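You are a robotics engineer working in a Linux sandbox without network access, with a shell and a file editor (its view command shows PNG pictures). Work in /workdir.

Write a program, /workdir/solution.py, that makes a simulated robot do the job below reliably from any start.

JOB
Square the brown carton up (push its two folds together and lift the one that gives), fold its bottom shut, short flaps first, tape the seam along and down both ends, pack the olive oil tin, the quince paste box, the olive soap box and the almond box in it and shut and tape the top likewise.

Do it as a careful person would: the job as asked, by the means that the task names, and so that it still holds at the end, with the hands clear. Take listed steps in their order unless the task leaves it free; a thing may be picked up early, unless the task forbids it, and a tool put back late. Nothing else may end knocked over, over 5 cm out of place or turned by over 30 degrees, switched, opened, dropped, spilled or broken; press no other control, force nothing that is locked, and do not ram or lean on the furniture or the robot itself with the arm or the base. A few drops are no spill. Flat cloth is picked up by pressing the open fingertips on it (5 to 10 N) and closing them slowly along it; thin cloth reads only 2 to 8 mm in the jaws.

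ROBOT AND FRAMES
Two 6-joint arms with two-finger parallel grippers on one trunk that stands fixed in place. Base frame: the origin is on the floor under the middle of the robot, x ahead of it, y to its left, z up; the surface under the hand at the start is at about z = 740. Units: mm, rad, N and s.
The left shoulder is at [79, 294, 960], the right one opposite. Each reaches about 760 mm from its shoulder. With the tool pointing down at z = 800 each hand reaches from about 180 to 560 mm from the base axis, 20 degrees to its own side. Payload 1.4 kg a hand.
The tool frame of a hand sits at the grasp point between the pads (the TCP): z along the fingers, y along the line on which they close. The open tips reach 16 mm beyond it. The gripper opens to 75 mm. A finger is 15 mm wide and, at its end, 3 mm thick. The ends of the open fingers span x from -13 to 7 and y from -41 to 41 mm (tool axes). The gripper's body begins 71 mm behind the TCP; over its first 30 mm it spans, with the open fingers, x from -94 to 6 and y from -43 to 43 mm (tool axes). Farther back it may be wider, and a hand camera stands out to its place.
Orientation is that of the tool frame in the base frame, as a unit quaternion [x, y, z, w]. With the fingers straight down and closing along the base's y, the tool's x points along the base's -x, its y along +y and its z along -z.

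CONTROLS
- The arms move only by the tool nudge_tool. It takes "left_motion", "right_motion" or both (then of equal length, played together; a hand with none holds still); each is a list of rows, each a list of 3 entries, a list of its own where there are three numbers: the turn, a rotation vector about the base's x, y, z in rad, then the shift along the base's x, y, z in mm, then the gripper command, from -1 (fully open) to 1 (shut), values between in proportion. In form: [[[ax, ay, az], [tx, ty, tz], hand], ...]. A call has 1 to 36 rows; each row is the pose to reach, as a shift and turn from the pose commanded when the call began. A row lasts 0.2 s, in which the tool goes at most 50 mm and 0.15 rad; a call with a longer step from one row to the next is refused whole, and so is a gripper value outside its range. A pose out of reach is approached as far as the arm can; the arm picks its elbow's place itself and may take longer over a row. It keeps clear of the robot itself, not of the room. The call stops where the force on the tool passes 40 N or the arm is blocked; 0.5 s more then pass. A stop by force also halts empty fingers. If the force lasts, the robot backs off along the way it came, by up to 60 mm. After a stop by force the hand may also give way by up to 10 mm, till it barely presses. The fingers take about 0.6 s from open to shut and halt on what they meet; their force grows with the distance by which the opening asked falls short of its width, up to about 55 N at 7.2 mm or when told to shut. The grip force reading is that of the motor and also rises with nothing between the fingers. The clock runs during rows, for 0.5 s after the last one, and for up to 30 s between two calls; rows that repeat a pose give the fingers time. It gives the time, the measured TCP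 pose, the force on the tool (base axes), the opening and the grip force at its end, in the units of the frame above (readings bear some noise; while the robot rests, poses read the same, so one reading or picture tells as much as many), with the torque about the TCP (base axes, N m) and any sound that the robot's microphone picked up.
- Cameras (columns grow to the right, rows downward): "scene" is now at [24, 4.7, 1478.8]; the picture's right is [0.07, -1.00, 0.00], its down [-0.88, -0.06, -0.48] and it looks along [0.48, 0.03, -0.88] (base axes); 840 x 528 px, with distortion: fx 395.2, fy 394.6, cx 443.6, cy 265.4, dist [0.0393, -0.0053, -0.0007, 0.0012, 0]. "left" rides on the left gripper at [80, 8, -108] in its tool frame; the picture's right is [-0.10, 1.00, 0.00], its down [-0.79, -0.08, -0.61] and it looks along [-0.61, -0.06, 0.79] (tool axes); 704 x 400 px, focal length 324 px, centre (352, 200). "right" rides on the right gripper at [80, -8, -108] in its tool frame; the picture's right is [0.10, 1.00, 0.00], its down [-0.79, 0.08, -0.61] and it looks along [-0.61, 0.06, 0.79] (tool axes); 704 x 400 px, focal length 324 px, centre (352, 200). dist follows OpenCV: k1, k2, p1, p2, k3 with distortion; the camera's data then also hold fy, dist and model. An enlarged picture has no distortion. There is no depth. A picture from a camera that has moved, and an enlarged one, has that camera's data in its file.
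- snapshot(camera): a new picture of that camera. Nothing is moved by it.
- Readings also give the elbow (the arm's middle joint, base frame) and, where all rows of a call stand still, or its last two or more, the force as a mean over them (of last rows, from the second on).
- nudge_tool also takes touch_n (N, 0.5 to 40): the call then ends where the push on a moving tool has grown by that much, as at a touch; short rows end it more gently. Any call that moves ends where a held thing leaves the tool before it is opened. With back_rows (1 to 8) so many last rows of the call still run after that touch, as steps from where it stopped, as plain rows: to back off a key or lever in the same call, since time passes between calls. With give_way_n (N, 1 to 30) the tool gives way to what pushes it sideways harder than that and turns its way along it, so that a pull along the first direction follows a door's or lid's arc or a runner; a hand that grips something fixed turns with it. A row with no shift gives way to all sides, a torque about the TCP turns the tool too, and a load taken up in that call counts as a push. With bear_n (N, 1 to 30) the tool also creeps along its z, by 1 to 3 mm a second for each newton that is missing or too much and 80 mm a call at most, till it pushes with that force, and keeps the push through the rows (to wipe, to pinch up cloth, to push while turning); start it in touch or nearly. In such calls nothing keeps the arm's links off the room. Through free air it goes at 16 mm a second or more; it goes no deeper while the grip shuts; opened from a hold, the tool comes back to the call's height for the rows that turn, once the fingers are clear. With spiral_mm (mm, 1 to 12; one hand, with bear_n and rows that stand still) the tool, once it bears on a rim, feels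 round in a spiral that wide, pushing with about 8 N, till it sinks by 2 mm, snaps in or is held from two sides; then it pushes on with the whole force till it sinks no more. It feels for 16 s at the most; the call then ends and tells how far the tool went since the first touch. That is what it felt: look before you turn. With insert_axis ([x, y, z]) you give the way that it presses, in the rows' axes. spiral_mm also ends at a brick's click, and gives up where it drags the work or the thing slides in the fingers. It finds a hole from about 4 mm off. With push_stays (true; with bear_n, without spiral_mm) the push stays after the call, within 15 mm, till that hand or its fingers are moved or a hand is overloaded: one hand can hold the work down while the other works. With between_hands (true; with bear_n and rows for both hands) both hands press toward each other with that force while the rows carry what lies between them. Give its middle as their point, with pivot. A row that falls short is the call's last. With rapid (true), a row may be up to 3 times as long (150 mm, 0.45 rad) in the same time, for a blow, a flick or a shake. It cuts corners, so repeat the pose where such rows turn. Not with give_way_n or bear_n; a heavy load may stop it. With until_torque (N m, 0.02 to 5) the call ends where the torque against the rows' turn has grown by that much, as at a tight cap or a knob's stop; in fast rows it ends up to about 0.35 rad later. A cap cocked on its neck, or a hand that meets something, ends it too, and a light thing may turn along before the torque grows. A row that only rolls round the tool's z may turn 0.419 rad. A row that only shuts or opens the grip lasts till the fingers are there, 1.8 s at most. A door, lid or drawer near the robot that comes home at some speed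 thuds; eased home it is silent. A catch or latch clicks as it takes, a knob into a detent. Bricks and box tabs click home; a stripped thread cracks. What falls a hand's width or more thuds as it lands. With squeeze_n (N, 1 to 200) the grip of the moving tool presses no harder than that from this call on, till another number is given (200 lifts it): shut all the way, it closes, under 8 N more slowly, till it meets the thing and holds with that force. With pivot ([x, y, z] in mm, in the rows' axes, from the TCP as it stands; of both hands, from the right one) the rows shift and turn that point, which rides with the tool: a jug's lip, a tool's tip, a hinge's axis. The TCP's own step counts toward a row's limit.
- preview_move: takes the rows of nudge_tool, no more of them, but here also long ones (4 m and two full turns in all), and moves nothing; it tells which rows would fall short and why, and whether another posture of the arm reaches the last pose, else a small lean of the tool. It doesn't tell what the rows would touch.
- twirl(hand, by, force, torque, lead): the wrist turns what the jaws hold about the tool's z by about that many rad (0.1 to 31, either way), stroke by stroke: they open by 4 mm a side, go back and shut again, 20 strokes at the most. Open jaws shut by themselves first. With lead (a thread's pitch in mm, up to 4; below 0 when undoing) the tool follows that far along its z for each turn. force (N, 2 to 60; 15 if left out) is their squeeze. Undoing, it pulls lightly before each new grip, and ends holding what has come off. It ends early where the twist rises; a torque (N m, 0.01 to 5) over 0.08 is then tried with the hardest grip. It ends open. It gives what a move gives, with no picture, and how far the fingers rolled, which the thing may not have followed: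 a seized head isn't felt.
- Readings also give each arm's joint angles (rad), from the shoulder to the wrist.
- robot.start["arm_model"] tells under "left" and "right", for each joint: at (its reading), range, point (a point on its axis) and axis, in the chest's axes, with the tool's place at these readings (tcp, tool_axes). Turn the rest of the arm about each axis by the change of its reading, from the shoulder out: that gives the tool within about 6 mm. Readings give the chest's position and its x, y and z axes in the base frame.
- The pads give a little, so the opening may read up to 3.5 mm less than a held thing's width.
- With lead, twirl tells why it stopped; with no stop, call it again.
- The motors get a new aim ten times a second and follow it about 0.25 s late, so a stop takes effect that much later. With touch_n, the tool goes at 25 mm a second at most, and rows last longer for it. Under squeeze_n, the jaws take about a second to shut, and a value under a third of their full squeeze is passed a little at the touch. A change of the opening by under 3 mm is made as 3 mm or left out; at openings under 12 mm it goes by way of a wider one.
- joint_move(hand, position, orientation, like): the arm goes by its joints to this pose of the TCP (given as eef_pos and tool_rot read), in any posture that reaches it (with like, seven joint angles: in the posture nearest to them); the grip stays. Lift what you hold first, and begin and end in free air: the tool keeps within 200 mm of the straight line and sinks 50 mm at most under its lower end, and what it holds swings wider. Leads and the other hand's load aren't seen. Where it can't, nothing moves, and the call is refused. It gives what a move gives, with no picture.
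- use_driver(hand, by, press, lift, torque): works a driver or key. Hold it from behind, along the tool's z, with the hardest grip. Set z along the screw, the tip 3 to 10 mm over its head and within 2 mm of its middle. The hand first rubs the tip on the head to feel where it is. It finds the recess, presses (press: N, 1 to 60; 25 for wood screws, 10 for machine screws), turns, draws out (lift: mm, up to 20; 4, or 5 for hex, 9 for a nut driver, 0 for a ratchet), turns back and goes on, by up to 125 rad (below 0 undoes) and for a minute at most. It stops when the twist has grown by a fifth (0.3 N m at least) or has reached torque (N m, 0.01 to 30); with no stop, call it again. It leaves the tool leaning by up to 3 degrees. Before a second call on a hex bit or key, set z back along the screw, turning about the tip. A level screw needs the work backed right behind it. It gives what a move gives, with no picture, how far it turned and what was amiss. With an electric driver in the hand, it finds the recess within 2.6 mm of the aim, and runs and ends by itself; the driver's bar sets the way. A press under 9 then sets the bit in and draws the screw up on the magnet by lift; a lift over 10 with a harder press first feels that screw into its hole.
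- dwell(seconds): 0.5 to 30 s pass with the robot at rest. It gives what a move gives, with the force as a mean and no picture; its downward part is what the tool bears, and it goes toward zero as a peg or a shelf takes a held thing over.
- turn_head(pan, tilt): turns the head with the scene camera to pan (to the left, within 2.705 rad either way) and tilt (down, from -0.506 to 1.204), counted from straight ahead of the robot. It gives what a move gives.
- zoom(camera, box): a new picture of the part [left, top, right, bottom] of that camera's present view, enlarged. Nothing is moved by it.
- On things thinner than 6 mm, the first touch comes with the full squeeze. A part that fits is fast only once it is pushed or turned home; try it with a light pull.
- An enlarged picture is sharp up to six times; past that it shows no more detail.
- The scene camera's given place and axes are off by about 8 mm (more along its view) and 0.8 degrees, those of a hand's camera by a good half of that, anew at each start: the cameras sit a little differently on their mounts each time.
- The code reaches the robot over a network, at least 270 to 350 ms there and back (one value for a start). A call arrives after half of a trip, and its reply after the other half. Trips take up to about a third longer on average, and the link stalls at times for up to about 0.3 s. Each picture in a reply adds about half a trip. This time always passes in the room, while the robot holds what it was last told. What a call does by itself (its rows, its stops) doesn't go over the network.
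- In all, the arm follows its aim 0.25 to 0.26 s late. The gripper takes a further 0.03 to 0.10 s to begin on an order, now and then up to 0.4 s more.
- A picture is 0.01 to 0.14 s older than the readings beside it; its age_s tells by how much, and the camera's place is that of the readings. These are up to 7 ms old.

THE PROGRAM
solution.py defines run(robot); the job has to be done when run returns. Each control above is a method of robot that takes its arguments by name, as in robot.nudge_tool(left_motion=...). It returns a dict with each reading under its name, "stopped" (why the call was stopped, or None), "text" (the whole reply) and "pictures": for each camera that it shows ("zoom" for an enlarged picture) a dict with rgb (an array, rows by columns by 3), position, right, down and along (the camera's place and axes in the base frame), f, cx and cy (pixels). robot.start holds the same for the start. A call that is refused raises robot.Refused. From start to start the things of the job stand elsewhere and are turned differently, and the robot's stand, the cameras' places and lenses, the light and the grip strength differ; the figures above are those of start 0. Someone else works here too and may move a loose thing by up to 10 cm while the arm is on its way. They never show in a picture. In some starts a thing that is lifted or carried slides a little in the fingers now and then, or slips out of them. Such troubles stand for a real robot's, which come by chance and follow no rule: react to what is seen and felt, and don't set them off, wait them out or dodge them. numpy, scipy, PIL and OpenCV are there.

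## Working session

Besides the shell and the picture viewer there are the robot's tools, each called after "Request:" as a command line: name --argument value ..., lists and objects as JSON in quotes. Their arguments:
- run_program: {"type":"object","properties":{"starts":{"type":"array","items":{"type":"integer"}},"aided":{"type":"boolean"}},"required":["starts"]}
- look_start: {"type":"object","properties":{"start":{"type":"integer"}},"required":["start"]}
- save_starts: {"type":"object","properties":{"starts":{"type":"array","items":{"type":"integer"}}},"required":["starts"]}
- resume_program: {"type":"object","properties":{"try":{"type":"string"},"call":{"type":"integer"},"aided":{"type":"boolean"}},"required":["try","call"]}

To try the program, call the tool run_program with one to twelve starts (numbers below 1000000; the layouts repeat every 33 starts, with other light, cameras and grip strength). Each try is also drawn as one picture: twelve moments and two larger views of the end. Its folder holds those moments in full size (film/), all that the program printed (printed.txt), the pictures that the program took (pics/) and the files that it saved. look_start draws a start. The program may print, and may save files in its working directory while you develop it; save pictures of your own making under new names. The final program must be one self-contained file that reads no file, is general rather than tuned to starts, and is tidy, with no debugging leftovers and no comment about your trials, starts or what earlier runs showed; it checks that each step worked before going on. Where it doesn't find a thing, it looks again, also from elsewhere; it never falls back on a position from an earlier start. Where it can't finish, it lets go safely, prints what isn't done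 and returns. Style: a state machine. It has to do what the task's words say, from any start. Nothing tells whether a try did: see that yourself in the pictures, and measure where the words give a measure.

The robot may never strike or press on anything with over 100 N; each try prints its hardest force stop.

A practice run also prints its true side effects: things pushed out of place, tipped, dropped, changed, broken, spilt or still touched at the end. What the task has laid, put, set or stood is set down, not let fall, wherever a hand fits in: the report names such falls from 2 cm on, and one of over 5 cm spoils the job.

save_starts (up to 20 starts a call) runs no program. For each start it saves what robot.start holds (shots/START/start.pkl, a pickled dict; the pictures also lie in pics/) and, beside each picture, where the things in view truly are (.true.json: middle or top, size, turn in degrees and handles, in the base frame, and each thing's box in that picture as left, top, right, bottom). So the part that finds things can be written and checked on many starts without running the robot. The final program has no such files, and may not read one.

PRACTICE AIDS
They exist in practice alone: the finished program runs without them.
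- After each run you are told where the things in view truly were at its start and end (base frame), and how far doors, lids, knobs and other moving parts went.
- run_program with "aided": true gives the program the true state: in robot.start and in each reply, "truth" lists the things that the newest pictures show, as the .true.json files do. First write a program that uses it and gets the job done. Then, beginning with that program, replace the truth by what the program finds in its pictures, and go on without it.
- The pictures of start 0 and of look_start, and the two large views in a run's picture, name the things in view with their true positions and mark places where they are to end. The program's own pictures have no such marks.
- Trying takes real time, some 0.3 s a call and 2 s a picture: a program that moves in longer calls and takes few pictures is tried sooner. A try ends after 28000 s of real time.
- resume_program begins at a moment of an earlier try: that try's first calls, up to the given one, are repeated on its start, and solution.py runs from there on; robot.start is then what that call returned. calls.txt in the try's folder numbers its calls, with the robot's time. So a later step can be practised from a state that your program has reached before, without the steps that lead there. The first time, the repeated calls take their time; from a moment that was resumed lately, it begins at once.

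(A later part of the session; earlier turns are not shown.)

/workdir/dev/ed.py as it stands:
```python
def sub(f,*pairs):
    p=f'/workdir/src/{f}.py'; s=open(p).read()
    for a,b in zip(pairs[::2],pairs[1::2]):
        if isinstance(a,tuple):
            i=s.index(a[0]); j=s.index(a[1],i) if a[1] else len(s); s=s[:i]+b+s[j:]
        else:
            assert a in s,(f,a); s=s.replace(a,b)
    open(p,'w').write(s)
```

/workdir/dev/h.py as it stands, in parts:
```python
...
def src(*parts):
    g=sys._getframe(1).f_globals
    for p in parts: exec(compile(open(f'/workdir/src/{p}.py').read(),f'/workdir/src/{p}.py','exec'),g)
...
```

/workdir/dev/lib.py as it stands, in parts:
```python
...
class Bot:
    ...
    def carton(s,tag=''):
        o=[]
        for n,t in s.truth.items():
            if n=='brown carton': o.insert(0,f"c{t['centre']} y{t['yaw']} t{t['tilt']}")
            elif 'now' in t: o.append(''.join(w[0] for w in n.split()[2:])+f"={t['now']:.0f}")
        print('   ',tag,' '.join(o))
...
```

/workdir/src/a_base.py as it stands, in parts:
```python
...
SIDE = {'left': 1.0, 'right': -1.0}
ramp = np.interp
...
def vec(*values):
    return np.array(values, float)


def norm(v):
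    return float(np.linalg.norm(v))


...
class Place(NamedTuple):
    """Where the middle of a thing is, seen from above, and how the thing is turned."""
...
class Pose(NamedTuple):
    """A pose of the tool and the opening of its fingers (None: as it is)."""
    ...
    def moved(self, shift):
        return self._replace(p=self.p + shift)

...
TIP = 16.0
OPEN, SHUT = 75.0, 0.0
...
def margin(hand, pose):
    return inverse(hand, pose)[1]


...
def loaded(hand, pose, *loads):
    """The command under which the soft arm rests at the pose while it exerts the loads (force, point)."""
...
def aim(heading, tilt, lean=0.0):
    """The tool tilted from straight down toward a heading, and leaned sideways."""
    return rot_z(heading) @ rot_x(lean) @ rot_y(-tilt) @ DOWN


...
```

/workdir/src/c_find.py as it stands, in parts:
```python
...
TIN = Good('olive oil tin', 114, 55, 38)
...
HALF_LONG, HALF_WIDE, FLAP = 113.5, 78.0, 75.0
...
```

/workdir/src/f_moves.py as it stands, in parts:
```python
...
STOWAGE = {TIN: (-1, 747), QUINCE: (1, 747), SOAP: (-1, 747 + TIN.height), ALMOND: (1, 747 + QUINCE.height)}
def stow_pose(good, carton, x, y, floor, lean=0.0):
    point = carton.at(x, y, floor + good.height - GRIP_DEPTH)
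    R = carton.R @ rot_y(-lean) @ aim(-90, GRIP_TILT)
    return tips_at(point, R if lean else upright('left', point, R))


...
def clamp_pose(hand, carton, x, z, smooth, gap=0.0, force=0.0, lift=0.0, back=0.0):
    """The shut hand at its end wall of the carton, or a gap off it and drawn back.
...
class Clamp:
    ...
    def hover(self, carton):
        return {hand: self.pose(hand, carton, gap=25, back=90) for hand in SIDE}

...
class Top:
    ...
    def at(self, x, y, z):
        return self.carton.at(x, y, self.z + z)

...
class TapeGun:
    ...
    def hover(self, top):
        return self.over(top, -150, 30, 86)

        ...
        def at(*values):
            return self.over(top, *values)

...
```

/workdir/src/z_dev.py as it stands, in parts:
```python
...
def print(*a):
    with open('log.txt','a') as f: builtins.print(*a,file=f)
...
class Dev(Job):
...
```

Request:
resume_program --try "runs/101_start24" --call 249 --aided true

```text
start 24: the program ran to its end; ended at 679 s after 22 calls; force stops 0; side effects: none; picture: runs/104_start24/film.png
truly, at the start (base frame, mm): brown carton middle [476.0, -173.0, 742.0], turned -91.0 degrees; olive oil tin middle [433.0, 90.0, 759.0], turned -55.0 degrees; brown carton inside top [431.0, -172.0, 818.0], turned -91.0 degrees; quince paste box middle [453.0, 250.0, 756.0], turned -12.0 degrees; olive soap box middle [578.0, 66.0, 755.0], turned 79.0 degrees; almond box middle [581.0, 227.0, 759.0], turned -165.0 degrees; brown carton left bottom flap middle [391.0, -136.0, 748.0], turned to 0.0 degrees (shut 90.0, open 0.0); brown carton front bottom flap middle [387.0, -171.0, 742.0], turned to 0.0 degrees (shut 90.0, open 0.0); brown carton left wall middle [476.0, -137.0,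 748.0], turned to 2.0 degrees (shut 90.0, open 0.0); brown carton back bottom flap middle [385.0, -321.0, 751.0], turned to 0.0 degrees (shut 90.0, open 0.0); brown carton back wall middle [474.0, -322.0, 751.0], turned to 178.0 degrees (shut 90.0, open 0.0); brown carton left top flap middle [561.0, -138.0, 748.0], turned to 0.0 degrees (shut 90.0, open 0.0); brown carton front top flap middle [565.0, -174.0, 742.0], turned to 0.0 degrees (shut 90.0, open 0.0); brown carton back top flap middle [563.0, -323.0, 751.0], turned to 0.0 degrees (shut 90.0, open 0.0); green tape gun middle [520.0, -512.0, 769.0], turned 15.0 degrees
truly, at the end (base frame, mm): brown carton middle [511.0, 3.0, 792.0], turned -94.0 degrees; olive oil tin middle [389.0, -20.0, 766.0], turned -92.0 degrees; brown carton inside top [435.0, 8.0, 748.0], turned -94.0 degrees; quince paste box middle [472.0, -19.0, 762.0], turned -92.0 degrees; olive soap box middle [565.0, 291.0, 755.0], turned 102.0 degrees; almond box middle [538.0, 416.0, 759.0], turned -143.0 degrees; brown carton left top flap middle [441.0, 116.0, 877.0], turned to 0.3 degrees (shut 90.0, open 0.0); brown carton left wall middle [441.0, 116.0, 792.0], turned to 87.4 degrees (shut 90.0, open 0.0); brown carton left bottom flap middle [440.0, 78.0, 746.0], turned to 90.9 degrees (shut 90.0, open 0.0); brown carton front top flap middle [512.0, 3.0, 881.0], turned to -1.1 degrees (shut 90.0, open 0.0); brown carton front bottom flap middle [473.0, 6.0, 742.0], turned to 90.2 degrees (shut 90.0, open 0.0); brown carton back bottom flap middle [396.0, 4.0, 742.0], turned to 90.2 degrees (shut 90.0, open 0.0); green tape gun middle [514.0, -504.0, 769.0], turned 26.0 degrees; brown carton back top flap middle [358.0, 6.0, 881.0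], turned to 0.9 degrees (shut 90.0, open 0.0); brown carton back wall middle [357.0, 6.0, 792.0], turned to 92.6 degrees (shut 90.0, open 0.0); brown carton right bottom flap middle [428.0, -69.0, 746.0], turned to 89.9 degrees (shut 90.0, open 0.0)
truly, parts that move: brown carton left bottom flap turns from 90 (shut) to 0 (open) degrees: 0 at the start, 0 to 90.9 on the way, 90.9 at the end; brown carton front bottom flap turns from 90 (shut) to 0 (open) degrees: 0 at the start, 0 to 90.3 on the way, 90.2 at the end; brown carton left wall turns from 90 (shut) to 0 (open) degrees: 2 at the start, 2 to 87.4 on the way, 87.4 at the end; brown carton back bottom flap turns from 90 (shut) to 0 (open) degrees: 0 at the start, 0 to 90.2 on the way, 90.2 at the end; brown carton back wall turns from 90 (shut) to 0 (open) degrees: 178 at the start, 92.6 to 178 on the way, 92.6 at the end; brown carton left top flap turns from 90 (shut) to 0 (open) degrees: 0 at the start, 0 to 0.3 on the way, 0.3 at the end; brown carton front top flap turns from 90 (shut) to 0 (open) degrees: 0 at the start, -1.1 to 0 on the way, -1.1 at the end; brown carton back top flap turns from 90 (shut) to 0 (open) degrees: 0 at the start, 0 to 0.9 on the way, 0.9 at the end
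```

```bash
cd /workdir; ./lg
```

```text
== 104_start24
[249 t0] survey
[249 t0] pack
    carton [452.   8.  -6.] err [ 2.5 -6.   1.9] g0.90  t90 ltf=0 BAD
   255 l[472. 128. 811.] lag[-3. -1. -6.] F[0. 0. 1.] r[ 452. -124.  811.] lag[-2.  0. -4.] F[ 1. -0.  2.] [452.   8.  -6.]
   257 l[463. 109. 804.] lag[-20. -33.  13.] F[-2. 12.  1.] r[ 449. -107.  809.] lag[-20.  32.  15.] F[ -0. -13.   0.] [452.   8.  -6.]
   259 l[453. 110. 802.] lag[-19. -32.  22.] F[ 3. 13. -2.] r[ 449. -107.  810.] lag[-24.  34.  21.] F[ -0. -12.  -1.] [452.   8.  -6.]
   261 l[445. 111. 805.] lag[-19. -29.  19.] F[ 3. 14. -2.] r[ 446. -107.  810.] lag[-31.  35.  20.] F[  2. -12.  -1.] [449.   7.  -6.]
   263 l[432. 112. 807.] lag[-16. -26.  17.] F[ 3. 13. -2.] r[ 436. -106.  810.] lag[-33.  35.  19.] F[  3. -13.  -2.] [434.   8.  -4.]
   265 l[432. 161. 854.] lag[3. 1. 7.] F[ 1.  0. -2.] r[ 432. -153.  866.] lag[ 3. -1.  8.] F[ 0.  0. -2.] [434.   8.  -4.]
[265 t664] pack
   267 l[319. 515. 990.] lag[-1.  2.  6.] F[ 1. -0. -1.] r[ 277. -557.  992.] lag[-1. -1.  4.] F[-0.  1. -1.] [434.   8.  -4.]
    carton [434.   8.  -4.] err [ 2.8 -5.6  1.6] g0.89  t90 ltf=0 BAD
r
                              ^^^^^^^^^^^^^^^^
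ValueError
```

```bash
cd /workdir; cat > /tmp/e.py <<'E'
import sys; sys.path.insert(0,'/workdir/dev')
from ed import sub
sub('f_moves',("def clamp_pose","    def hover(self, carton)"),'''def clamp_pose(hand, carton, x, z, gap=0.0, force=0.0, lift=0.0, back=0.0):
    """The shut hand at its end wall of the carton, or a gap off it and drawn back."""
    side, k = SIDE[hand], ramp(carton.yaw, [15, 53], [0, 1])
    if hand == 'left':
        R, away = aim(-80 - 40 * k, 60), vec(0, 0.2, 0.7)
    else:
        R, away = aim(55 - 25 * k - 0.15 * k * back, 60, 17 * k - 0.1 * k * back), vec(-0.8 * k, 0.2 * k - 0.2, 0.8 - 0.35 * k)
    R = carton.R @ R
    pose = Pose(carton.at(*(vec(x, side * (HALF_LONG + gap), z) + away * back)) - R @ (-6, 0, TIP), R, SHUT)
    return loaded(hand, pose, (carton.R @ (0, -side * force, lift), pose.tips))


class Clamp:
    """Holds the carton between the fingertips of both hands, by its end walls."""

    def __init__(self, arms, x, z, force):
        self.arms, self.x, self.z, self.force = arms, x, z, force
        self.lags = dict.fromkeys(SIDE, np.zeros(3))

    def pose(self, hand, carton, up=0.0, **options):
        return clamp_pose(hand, carton, self.x, self.z + up, **options).moved(self.lags[hand])

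''',"return [pose.tips for pose in map(self.arms.pose, SIDE)]","return [pose.p + pose.R @ (-6, 0, TIP) for pose in map(self.arms.pose, SIDE)]",
"def slide(self, start, goal, up, lift):","def slide(self, start, goal, up):","force=self.force, lift=lift).moved","force=self.force, lift=1).moved")
sub('g_job',"Clamp(self.arms, end.clamp)","Clamp(self.arms, 0, *end.clamp)","Clamp(self.arms, 858, -52, smooth=True)","Clamp(self.arms, -52, 858, 7.5)","Clamp(self.arms, 803, -35, smooth=True)","Clamp(self.arms, -35, 803, 7.5)",
"    clamp: float\n","    clamp: tuple\n","    lift: float\n","","885, 12, 1.0)","(885, 7.5), 12)","805, 0, 1.5)","(805, 16), 0)","end.up, end.lift)","end.up)")
sub('z_dev',"        if s.resumed:","        s.same=s.same+1 if getattr(s,'prev',0)==(state,len(s.goods)) else 0; s.prev=state,len(s.goods)\n        if s.same>(12 if state=='clear' else 5): raise ValueError('loop')\n        if s.resumed:","class Dev(Job):","class Dev(Job):\n    same=0",
"bad=norm(e[:2])>6","bad=norm(e[:2])>8")
E
python3 /tmp/e.py; cat > /tmp/a.py <<'E'
import sys; sys.path.insert(0,'/workdir/dev')
from h import *
src('a_base','b_pic','c_find','e_plan','f_moves')
for x in (400,415,430,445,460,475):
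    out=[]
    for y,yaw in ((-15,0),(5,0),(25,0),(5,-9),(5,9)):
        c=Place(x,y,yaw); m=[]
        for g,(row,floor) in STOWAGE.items():
            xx,lean=(42,16.6) if row>0 else (-35,-11)
            m.append(min(margin('left',p) for p in (stow_pose(g,c,xx,-24,floor-8,lean),stow_pose(g,c,xx,-24,802,lean),stow_pose(g,c,10*row,-24,830,lean/2))))
        p=stow_pose(TIN,c,0,-10,935); q=stow_pose(TIN,c,0,-15,845)
        out.append(f'{np.round(m).astype(int)} t{np.degrees(np.arccos(-p.R[2,2])):.0f}/{np.degrees(np.arccos(-q.R[2,2])):.0f}')
    print(x,*out)
E
python3 /tmp/a.py
```

```text
400 [ 9 29 11 28] t13/7 [14 33 16 31] t11/7 [17 35 19 34] t10/7 [14 34 15 33] t11/7 [15 31 16 30] t11/7
415 [ 3 27  5 26] t14/7 [10 30 12 29] t13/7 [14 33 16 32] t11/7 [10 32 12 31] t12/7 [10 29 12 27] t13/7
430 [-8 24 -6 23] t16/8 [ 4 28  7 27] t14/7 [10 31 12 30] t12/7 [ 5 30  7 28] t13/7 [ 3 26  6 25] t14/7
445 [-19  20 -16  19] t16/9 [-6 25 -4 24] t15/8 [ 4 29  7 27] t13/7 [-3 27 -3 26] t14/7 [-9 22 -6 21] t16/8
460 [-30  14 -27  11] t18/11 [-17  21 -15  20] t16/9 [-6 26 -3 24] t15/8 [-14  24 -12  22] t16/8 [-20  18 -18  16] t17/9
475 [-41  -8 -39  -9] t20/13 [-29  16 -27  14] t18/11 [-17  22 -15  20] t16/9 [-25  19 -23  18] t17/10 [-31  -2 -29  -3] t19/11
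```

```bash
cd /workdir; ls; wc -l src/*; cat dv; cat lg; cat sh; cat zs; cat mk
```

```text
__pycache__
cm
dev
dv
lg
m.png
m1.png
m2.png
mk
mk.sh
montage.py
pics
pm
runs
sh
shots
solution.py
src
start0
zc
zs
  343 src/a_base.py
   60 src/b_pic.py
  318 src/c_find.py
   90 src/d_eyes.py
  157 src/e_plan.py
  467 src/f_moves.py
  353 src/g_job.py
   11 src/x_cal.py
   96 src/z_dev.py
 1895 total
#!/bin/bash
# dv [stop state] [run call [state]]: builds the practice program
cd /workdir; r=""; [ -n "$2" ] && r=$(ls -d /workdir/runs/$2* | head -1)
cat src/{a_base,b_pic,c_find,d_eyes,e_plan,f_moves,g_job,z_dev}.py > solution.py
echo "STOP='$1'; RESUME=('$r',${3:-0},'$4'); FIX=${FIX:-1}; TROUBLES=${TR:-1}" >> solution.py; python3 -m py_compile solution.py
#!/bin/bash
# lg [run prefix] [lines]
p=${1:-$(ls /workdir/runs | tail -1 | cut -c1-3)}; for d in /workdir/runs/$p*; do echo "== $(basename $d)"; cut -c1-${W:-200} $d/log.txt | tail -${2:-70}; done
#!/usr/bin/env python3
# sh run cols width call...   montage of the pictures of these calls (fN: film frame; run:call switches the run)
import sys,glob; sys.path.insert(0,'/workdir/dev')
from h import *
r=sys.argv[1]; ims=[]
for c in sys.argv[4:]:
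    if ':' in c: r,c=c.split(':')
    if c[0]=='f': fs=[(sorted(glob.glob(f'/workdir/runs/{r}*/film/*'))[int(c[1:])],c)]
    else:
        a,_,b=c.partition('-'); fs=[(s['file'],f"{s['run'][9:]} {s['n']} {s['tag']}") for s in shots(r) if int(a)<=s['n']<=int(b or a)]
    for f,t in fs:
        im=np.array(Image.open(f).convert('RGB')); w=int(sys.argv[3]); ims.append(label(cv2.resize(im,(w,im.shape[0]*w//im.shape[1]),interpolation=cv2.INTER_AREA),t))
save(ims,int(sys.argv[2]))
#!/usr/bin/env python3
# zs run cols scale x0 y0 x1 y1 a-b : crops of whole scene pictures
import sys; sys.path.insert(0,'/workdir/dev')
from h import *
r,cols,k=sys.argv[1],int(sys.argv[2]),float(sys.argv[3]); x0,y0,x1,y1=map(int,sys.argv[4:8]); a,b=map(int,sys.argv[8].split('-'))
save([label(cv2.resize(load(s['file'])['rgb'][y0:y1,x0:x1],None,fx=k,fy=k,interpolation=cv2.INTER_CUBIC),s['n']) for s in shots(r) if a<=s['n']<=b and 'scene' in s['file']],cols)
#!/bin/bash
# usage: mk parts...   builds solution.py from src
cd /workdir
( for f in "$@"; do cat src/$f.py; done ) > solution.py
python3 -m py_compile solution.py
```

```bash
cd /workdir; cat src/a_base.py src/b_pic.py
```

```text
"""Squares up the brown carton, tapes its bottom, packs the four goods and tapes its top.

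Lengths are in mm, forces in N and angles in degrees, all in the robot's base frame unless said otherwise.
"""
import re
from contextlib import suppress
from typing import NamedTuple

import cv2
import numpy as np
from scipy import ndimage
from scipy.optimize import least_squares
from scipy.spatial.transform import Rotation

# ---------------------------------------------------------------------------------------------- geometry

TABLE = 740.0
X, Y, Z = np.eye(3)
SIDE = {'left': 1.0, 'right': -1.0}
ramp = np.interp


class Trouble(Exception):
    """A step did not go as planned."""


def vec(*values):
    return np.array(values, float)


def norm(v):
    return float(np.linalg.norm(v))


def unit(v):
    return np.asarray(v, float) / norm(v)


def sin(angle):
    return np.sin(np.radians(angle))


def cos(angle):
    return np.cos(np.radians(angle))


def bearing(v):
    return float(np.degrees(np.arctan2(v[1], v[0])))


def wrap(angle, period=360):
    return (angle + period / 2) % period - period / 2


def rot_x(angle):
    c, s = cos(angle), sin(angle)
    return np.array([[1, 0, 0], [0, c, -s], [0, s, c]])


def rot_y(angle):
    c, s = cos(angle), sin(angle)
    return np.array([[c, 0, s], [0, 1, 0], [-s, 0, c]])


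def rot_z(angle):
    c, s = cos(angle), sin(angle)
    return np.array([[c, -s, 0], [s, c, 0], [0, 0, 1]])


def rot(axis, angle):
    return Rotation.from_rotvec(unit(axis) * np.radians(angle)).as_matrix()


def rotvec(matrix):
    return Rotation.from_matrix(matrix).as_rotvec()


class Place(NamedTuple):
    """Where the middle of a thing is, seen from above, and how the thing is turned."""
    x: float
    y: float
    yaw: float

    @property
    def xy(self):
        return vec(self.x, self.y)

    @property
    def R(self):
        return rot_z(self.yaw)

    def at(self, x, y, z):
        """The point with these coordinates in the thing's axes; z is the height over the floor."""
        return vec(self.x, self.y, 0) + self.R @ vec(x, y, z)

    def local(self, points):
        return (np.asarray(points) - vec(self.x, self.y, 0)) @ self.R

    def shifted(self, x, y, yaw=0.0):
        return Place(*self.at(x, y, 0)[:2], self.yaw + yaw)

    def toward(self, other, share):
        return Place(*(np.array(self) + (np.array(other) - np.array(self)) * share))

    def near(self, other, mm, degrees):
        return norm(self.xy - other.xy) <= mm and abs(wrap(self.yaw - other.yaw, 180)) <= degrees


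class Pose(NamedTuple):
    """A pose of the tool and the opening of its fingers (None: as it is)."""
    p: np.ndarray
    R: np.ndarray
    gap: float = None

    def moved(self, shift):
        return self._replace(p=self.p + shift)

    def opened(self, gap):
        return self._replace(gap=gap)

    @property
    def tips(self):
        return self.p + self.R[:, 2] * TIP


# ---------------------------------------------------------------------------------------------- the arms

TIP = 16.0
OPEN, SHUT = 75.0, 0.0
DOWN = rot_y(180)
SHOULDER = {hand: vec(60, 300 * side, 960) for hand, side in SIDE.items()}
UPPER_ARM, FOREARM, WRIST = 264.0, np.hypot(245, 60), 74.0
ELBOW_BEND = bearing((245, 60))
HAND = vec(44, 0, 166.3)
JOINT_MIN = np.degrees([-2.583, -1.536, 0.035, -1.536, 0.035, -2.059])
JOINT_MAX = np.degrees([3.019, 2.059, 3.054, 1.536, 3.107, 2.059])
JOINT_STIFFNESS = np.radians([80, 80, 80, 10, 10, 10])  # N m a degree


def forward(hand, q):
    """The tool's pose at these joint angles, and the places of shoulder, elbow and wrist."""
    mirror = -SIDE[hand]
    base = rot_z(mirror * q[0])
    shoulder = SHOULDER[hand] + base @ X * 20
    elbow = shoulder + base @ rot_y(q[1]) @ Z * UPPER_ARM
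    wrist = elbow + base @ rot_y(q[1] + q[2] - ELBOW_BEND) @ Z * FOREARM
    pitched = base @ rot_y(q[1] + q[2] + q[3])
    centre = wrist + pitched @ Z * WRIST
    R = pitched @ rot_x(mirror * (q[4] - 90)) @ rot_z(mirror * q[5])
    return Pose(centre + R @ HAND, R), (shoulder, elbow, wrist, centre)


def inverse(hand, pose):
    """Joint angles for a pose (None if it is too far) and the degrees left to the nearest limit."""
    mirror = -SIDE[hand]
    d = pose.p - pose.R @ HAND - SHOULDER[hand]
    swing = bearing(d)
    M = rot_z(-swing) @ pose.R
    pitch = wrap(bearing((M[2, 2], M[0, 2])) - 123) + 123
    yaw = -np.degrees(np.arcsin(np.clip(M[1, 2], -1, 1)))
    roll = bearing((rot_x(-yaw) @ rot_y(-pitch) @ M)[:, 0])
    out, up = norm(d[:2]) - 20 - WRIST * sin(pitch), d[2] - WRIST * cos(pitch)
    lack = np.hypot(out, up) - UPPER_ARM - FOREARM
    if lack > 0:
        return None, -1 - lack
    bend = np.degrees(np.arccos(max(-1, (out ** 2 + up ** 2 - UPPER_ARM ** 2 - FOREARM ** 2)
                                    / (2 * UPPER_ARM * FOREARM))))
    lift = bearing((up, out)) - bearing((UPPER_ARM + FOREARM * cos(bend), FOREARM * sin(bend)))
    elbow = bend + ELBOW_BEND
    q = vec(mirror * swing, lift, elbow, pitch - lift - elbow, mirror * yaw + 90, mirror * roll)
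    return q, min(np.min(q - JOINT_MIN), np.min(JOINT_MAX - q), bend)


def margin(hand, pose):
    return inverse(hand, pose)[1]


def reachable(hand, pose):
    """The pose itself, or one near it that the arm can take."""
    q, left = inverse(hand, pose)
    if left >= 1.7:
        return pose
    while q is None or q[2] - ELBOW_BEND < 3:
        pose = pose.moved(-2 * unit(pose.p - pose.R @ HAND - SHOULDER[hand]))
        q, left = inverse(hand, pose)
    return forward(hand, np.clip(q, JOINT_MIN + 1.8, JOINT_MAX - 1.8))[0].opened(pose.gap)


def loaded(hand, pose, *loads):
    """The command under which the soft arm rests at the pose while it exerts the loads (force, point)."""
    pose = reachable(hand, pose)
    q = inverse(hand, pose)[0]
    force = sum(f for f, _ in loads)
    moment = sum(np.cross(point - pose.p, f) for f, point in loads)
    torques = []
    for step in np.degrees(np.eye(6) * 1e-5):
        other = forward(hand, q + step)[0]
        torques.append(((other.p - pose.p) @ force + rotvec(other.R @ pose.R.T) @ moment) / 1e-2)
    return forward(hand, q + vec(*torques) / JOINT_STIFFNESS)[0].opened(pose.gap)


def tips_at(point, R, gap=None):
    return Pose(point - R[:, 2] * TIP, R, gap)


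def pressing(hand, point, R, force, gap=None):
    """The command that makes the fingertips push with a force at a point."""
    return loaded(hand, tips_at(point, R, gap), (force, point))


def aim(heading, tilt, lean=0.0):
    """The tool tilted from straight down toward a heading, and leaned sideways."""
    return rot_z(heading) @ rot_x(lean) @ rot_y(-tilt) @ DOWN


def outward(hand, point):
    return bearing(point[:2] - SHOULDER[hand][:2])


def upright(hand, point, R, least=0.0, spare=7.0):
    """R, tilted away from the shoulder as little as it takes to put the fingertips at a point."""
    axis = -rot_z(outward(hand, point)) @ Y
    for tilt in np.arange(least, 72):
        tilted = rot(axis, tilt) @ R
        if margin(hand, tips_at(point, tilted)) > spare:
            break
    return tilted


def hull(pose):
    """Points on the outline of a hand."""
    half = (OPEN if pose.gap is None else pose.gap) / 2 + 3
    points = [(-44 + 40 * cos(a), 40 * sin(a), z) for a in range(0, 360, 60) for z in (-110, -170, -210)]
    for s in (-1, 1):
        for t in (0, 0.3, 0.6, 1):
            points += [(-13 - 79 * t, s * (half + 10 * t), 16 - 70 * t), (7, s * (half + 28 * t), 16 - 76 * t)]
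        points += [(x, 43 * s, z) for x in (-94, -44, 6) for z in (-73, -101)]
        points += [(x, 30 * s, z) for x in (65, 100) for z in (-105, -140)]
    return pose.p + np.array(points) @ pose.R.T


class Arms:
    """Moves the hands along waypoints and keeps track of what they were last told."""

    def __init__(self, robot):
        self.robot = robot
        self.reply = robot.start
        self.told = {hand: self.pose(hand) for hand in SIDE}
        self.adrift = set()

    def pose(self, hand):
        return Pose(vec(*self.reply[hand + '_eef_pos']),
                    Rotation.from_quat(self.reply[hand + '_tool_rot']).as_matrix(), self.gap(hand))

    def gap(self, hand):
        return self.reply[hand + '_grip_width']

    def force(self, hand):
        return vec(*self.reply[hand + '_contact_force'])

    def lag(self, hand):
        return self.told[hand].p - self.pose(hand).p

    def move(self, paths, speed=150, turn=35, hold=0, **options):
        """Takes each hand through its pose or list of poses, in step, and rests for `hold` rows."""
        rows = self._rows(paths, min(speed * 0.2, 48), min(turn * 0.2, 8.3), hold)
        while any(rows.values()):
            motions = {hand + '_motion': [self._row(hand, pose) for pose in poses[:36]] for hand, poses in rows.items()}
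            try:
                self.reply = self.robot.nudge_tool(**motions, **options)
            except self.robot.Refused as refusal:
                raise Trouble(f'a move was refused: {refusal}')
            short = re.search(r'out of reach.*?row (\d+).*?short by ([\d.]+) mm', self.reply['text'])
            done = int(short[1]) if short else 36
            self.told.update({hand: poses[:done][-1] for hand, poses in rows.items()})
            rows = {hand: poses[done:] for hand, poses in rows.items()}
            if self.reply['stopped']:
                self.told = {hand: self.pose(hand).opened(pose.gap) for hand, pose in self.told.items()}
                self.adrift.update(SIDE)
                raise Trouble(self.reply['stopped'])
            if short:
                self.adrift.update(rows)
                if float(short[2]) > 25:
                    raise Trouble('a pose was out of reach')

    def _row(self, hand, pose):
        start = self.told[hand]
        return [rotvec(pose.R @ start.R.T).tolist(), (pose.p - start.p).tolist(),
                float(np.clip(1 - 2 * pose.gap / OPEN, -1, 1))]

    def _rows(self, paths, step, turn, hold):
        paths = {hand: [path] if isinstance(path, Pose) else list(path) for hand, path in paths.items()}
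        last = {hand: self.told[hand] for hand in paths}
        rows = {hand: [] for hand in paths}
        for k in range(max(map(len, paths.values()))):
            goals = {hand: reachable(hand, path[min(k, len(path) - 1)]) for hand, path in paths.items()}
            turns = {hand: rotvec(goals[hand].R @ last[hand].R.T) for hand in paths}
            count = int(np.ceil(max(0.5, *(norm(goals[hand].p - last[hand].p) / step for hand in paths),
                                    *(np.degrees(norm(v)) / turn for v in turns.values()))))
            for hand, goal in goals.items():
                start = last[hand]
                gap = start.gap if goal.gap is None else goal.gap
                for share in np.arange(1, count + 1) / count:
                    R = Rotation.from_rotvec(turns[hand] * share).as_matrix() @ start.R
                    rows[hand].append(reachable(hand, Pose(start.p + (goal.p - start.p) * share, R, gap)))
                last[hand] = goal.opened(gap)
        return {hand: poses + poses[-1:] * hold for hand, poses in rows.items()}

    def grip(self, gaps, hold=3, squeeze=200):
        self.move({hand: self.told[hand].opened(gap) for hand, gap in gaps.items()}, hold=hold, squeeze_n=squeeze)

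    def anchor(self, hand):
        """Makes the command known again after a stop; the hand must be in free air."""
        if hand in self.adrift:
            pose = self.told[hand]
            self.reply = self.robot.joint_move(hand=hand, position=pose.p.tolist(),
                                               orientation=Rotation.from_matrix(pose.R).as_quat().tolist())
            self.adrift.discard(hand)

    def travel(self, goals, height, speed=200, turn=41, hold=1, **options):
        """Takes the hands to their goals by way of the joints, lifted over `height` (a function of points)."""
        self.move({hand: self._arch(hand, goal, height) for hand, goal in goals.items()}, speed, turn, hold, **options)

    def _arch(self, hand, goal, height, steps=12):
        start = self.told[hand]
        q0, q1 = (inverse(hand, reachable(hand, pose))[0] for pose in (start, goal))
        gap = start.gap if goal.gap is None else goal.gap
        poses = [forward(hand, q0 + (q1 - q0) * share)[0].opened(gap) for share in np.linspace(0, 1, steps + 1)]
        lifts = vec(*(max(0, np.max(height(points) - points[:, 2])) for points in map(hull, poses)))
        lifts[[0, -1]] = 0
        index = np.arange(steps + 1)
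        for k in np.flatnonzero(lifts):
            lifts = np.maximum(lifts, ramp(index, [0, k, steps], [0, lifts[k], 0]))
        return [pose.moved(Z * lift) for pose, lift in zip(poses[1:], lifts[1:])]


def rest_pose(hand, heading):
    """A pose to the side, from which the arm hides nothing of the table."""
    heading *= SIDE[hand]
    return Pose(SHOULDER[hand] + rot_z(heading) @ vec(330, 0, 50), aim(heading, 25), SHUT)


REST = {'left': rest_pose('left', 40), 'right': rest_pose('right', 50)}


# ---------------------------------------------------------------------------------------------- pictures

class Picture:
    """A picture with its camera. `mount` corrects the camera's pose: a shift and a turn in its own axes."""

    def __init__(self, data, mount=np.zeros(6)):
        self.data = data
        self.rgb = np.asarray(data['rgb'])
        axes = np.array([data['right'], data['down'], data['along']], float).T
        self.eye = vec(*data['position']) + axes @ mount[:3]
        self.axes = axes @ Rotation.from_rotvec(mount[3:], degrees=True).as_matrix()
        self.focal = vec(data['f'], data.get('fy', data['f']))
        self.centre = vec(data['cx'], data['cy'])
        self.lens = np.array(data.get('dist', np.zeros(5)), float)

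    def project(self, points):
        d = (np.asarray(points) - self.eye) @ self.axes
        x, y = (np.clip(d[..., k] / np.maximum(d[..., 2], 1), -2, 2) for k in (0, 1))
        k1, k2, p1, p2, k3 = self.lens
        r = x * x + y * y
        scale = 1 + r * (k1 + r * (k2 + r * k3))
        return self.centre + self.focal * np.stack([x * scale + 2 * p1 * x * y + p2 * (r + 2 * x * x),
                                                    y * scale + p1 * (r + 2 * y * y) + 2 * p2 * x * y], -1)

    def rays(self, pixels):
        flat = cv2.undistortPoints(((np.reshape(pixels, (-1, 1, 2)) - self.centre) / self.focal), np.eye(3), self.lens)
        return np.c_[flat[:, 0], np.ones(len(flat))] @ self.axes.T

    def on_level(self, pixels, z):
        rays = self.rays(pixels)
        return self.eye + rays * (z - self.eye[2]) / rays[:, 2:]

    def inside(self, pixels, border=1):
        return np.all((pixels >= border) & (pixels < vec(*self.rgb.shape[1::-1]) - 1 - border), -1)

    def sample(self, points, image=None):
        """The picture's colours (or another image's values) at points in space; black outside."""
        pixels = self.project(points).astype(np.float32)
        flat = pixels.reshape(-1, pixels.shape[-2], 2)
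        values = cv2.remap(self.rgb if image is None else image, flat, None, cv2.INTER_LINEAR)
        return values.reshape(pixels.shape[:-1] + values.shape[2:])


class Grid:
    """A raster over the table, seen from above: rows run toward the robot and columns to its right."""

    def __init__(self, far, near, left, right, step):
        self.corner, self.step = vec(far, left), step
        self.xy = np.stack(np.meshgrid(np.arange(far, near, -step), np.arange(left, right, -step), indexing='ij'), -1)

    def level(self, z):
        return np.concatenate([self.xy, np.full(self.xy.shape[:2] + (1,), z)], -1)

    def point(self, pixels):
        return self.corner - np.asarray(pixels, float)[..., ::-1] * self.step

    def pixel(self, xy):
        return ((self.corner - np.asarray(xy)[..., :2]) / self.step)[..., ::-1]
```

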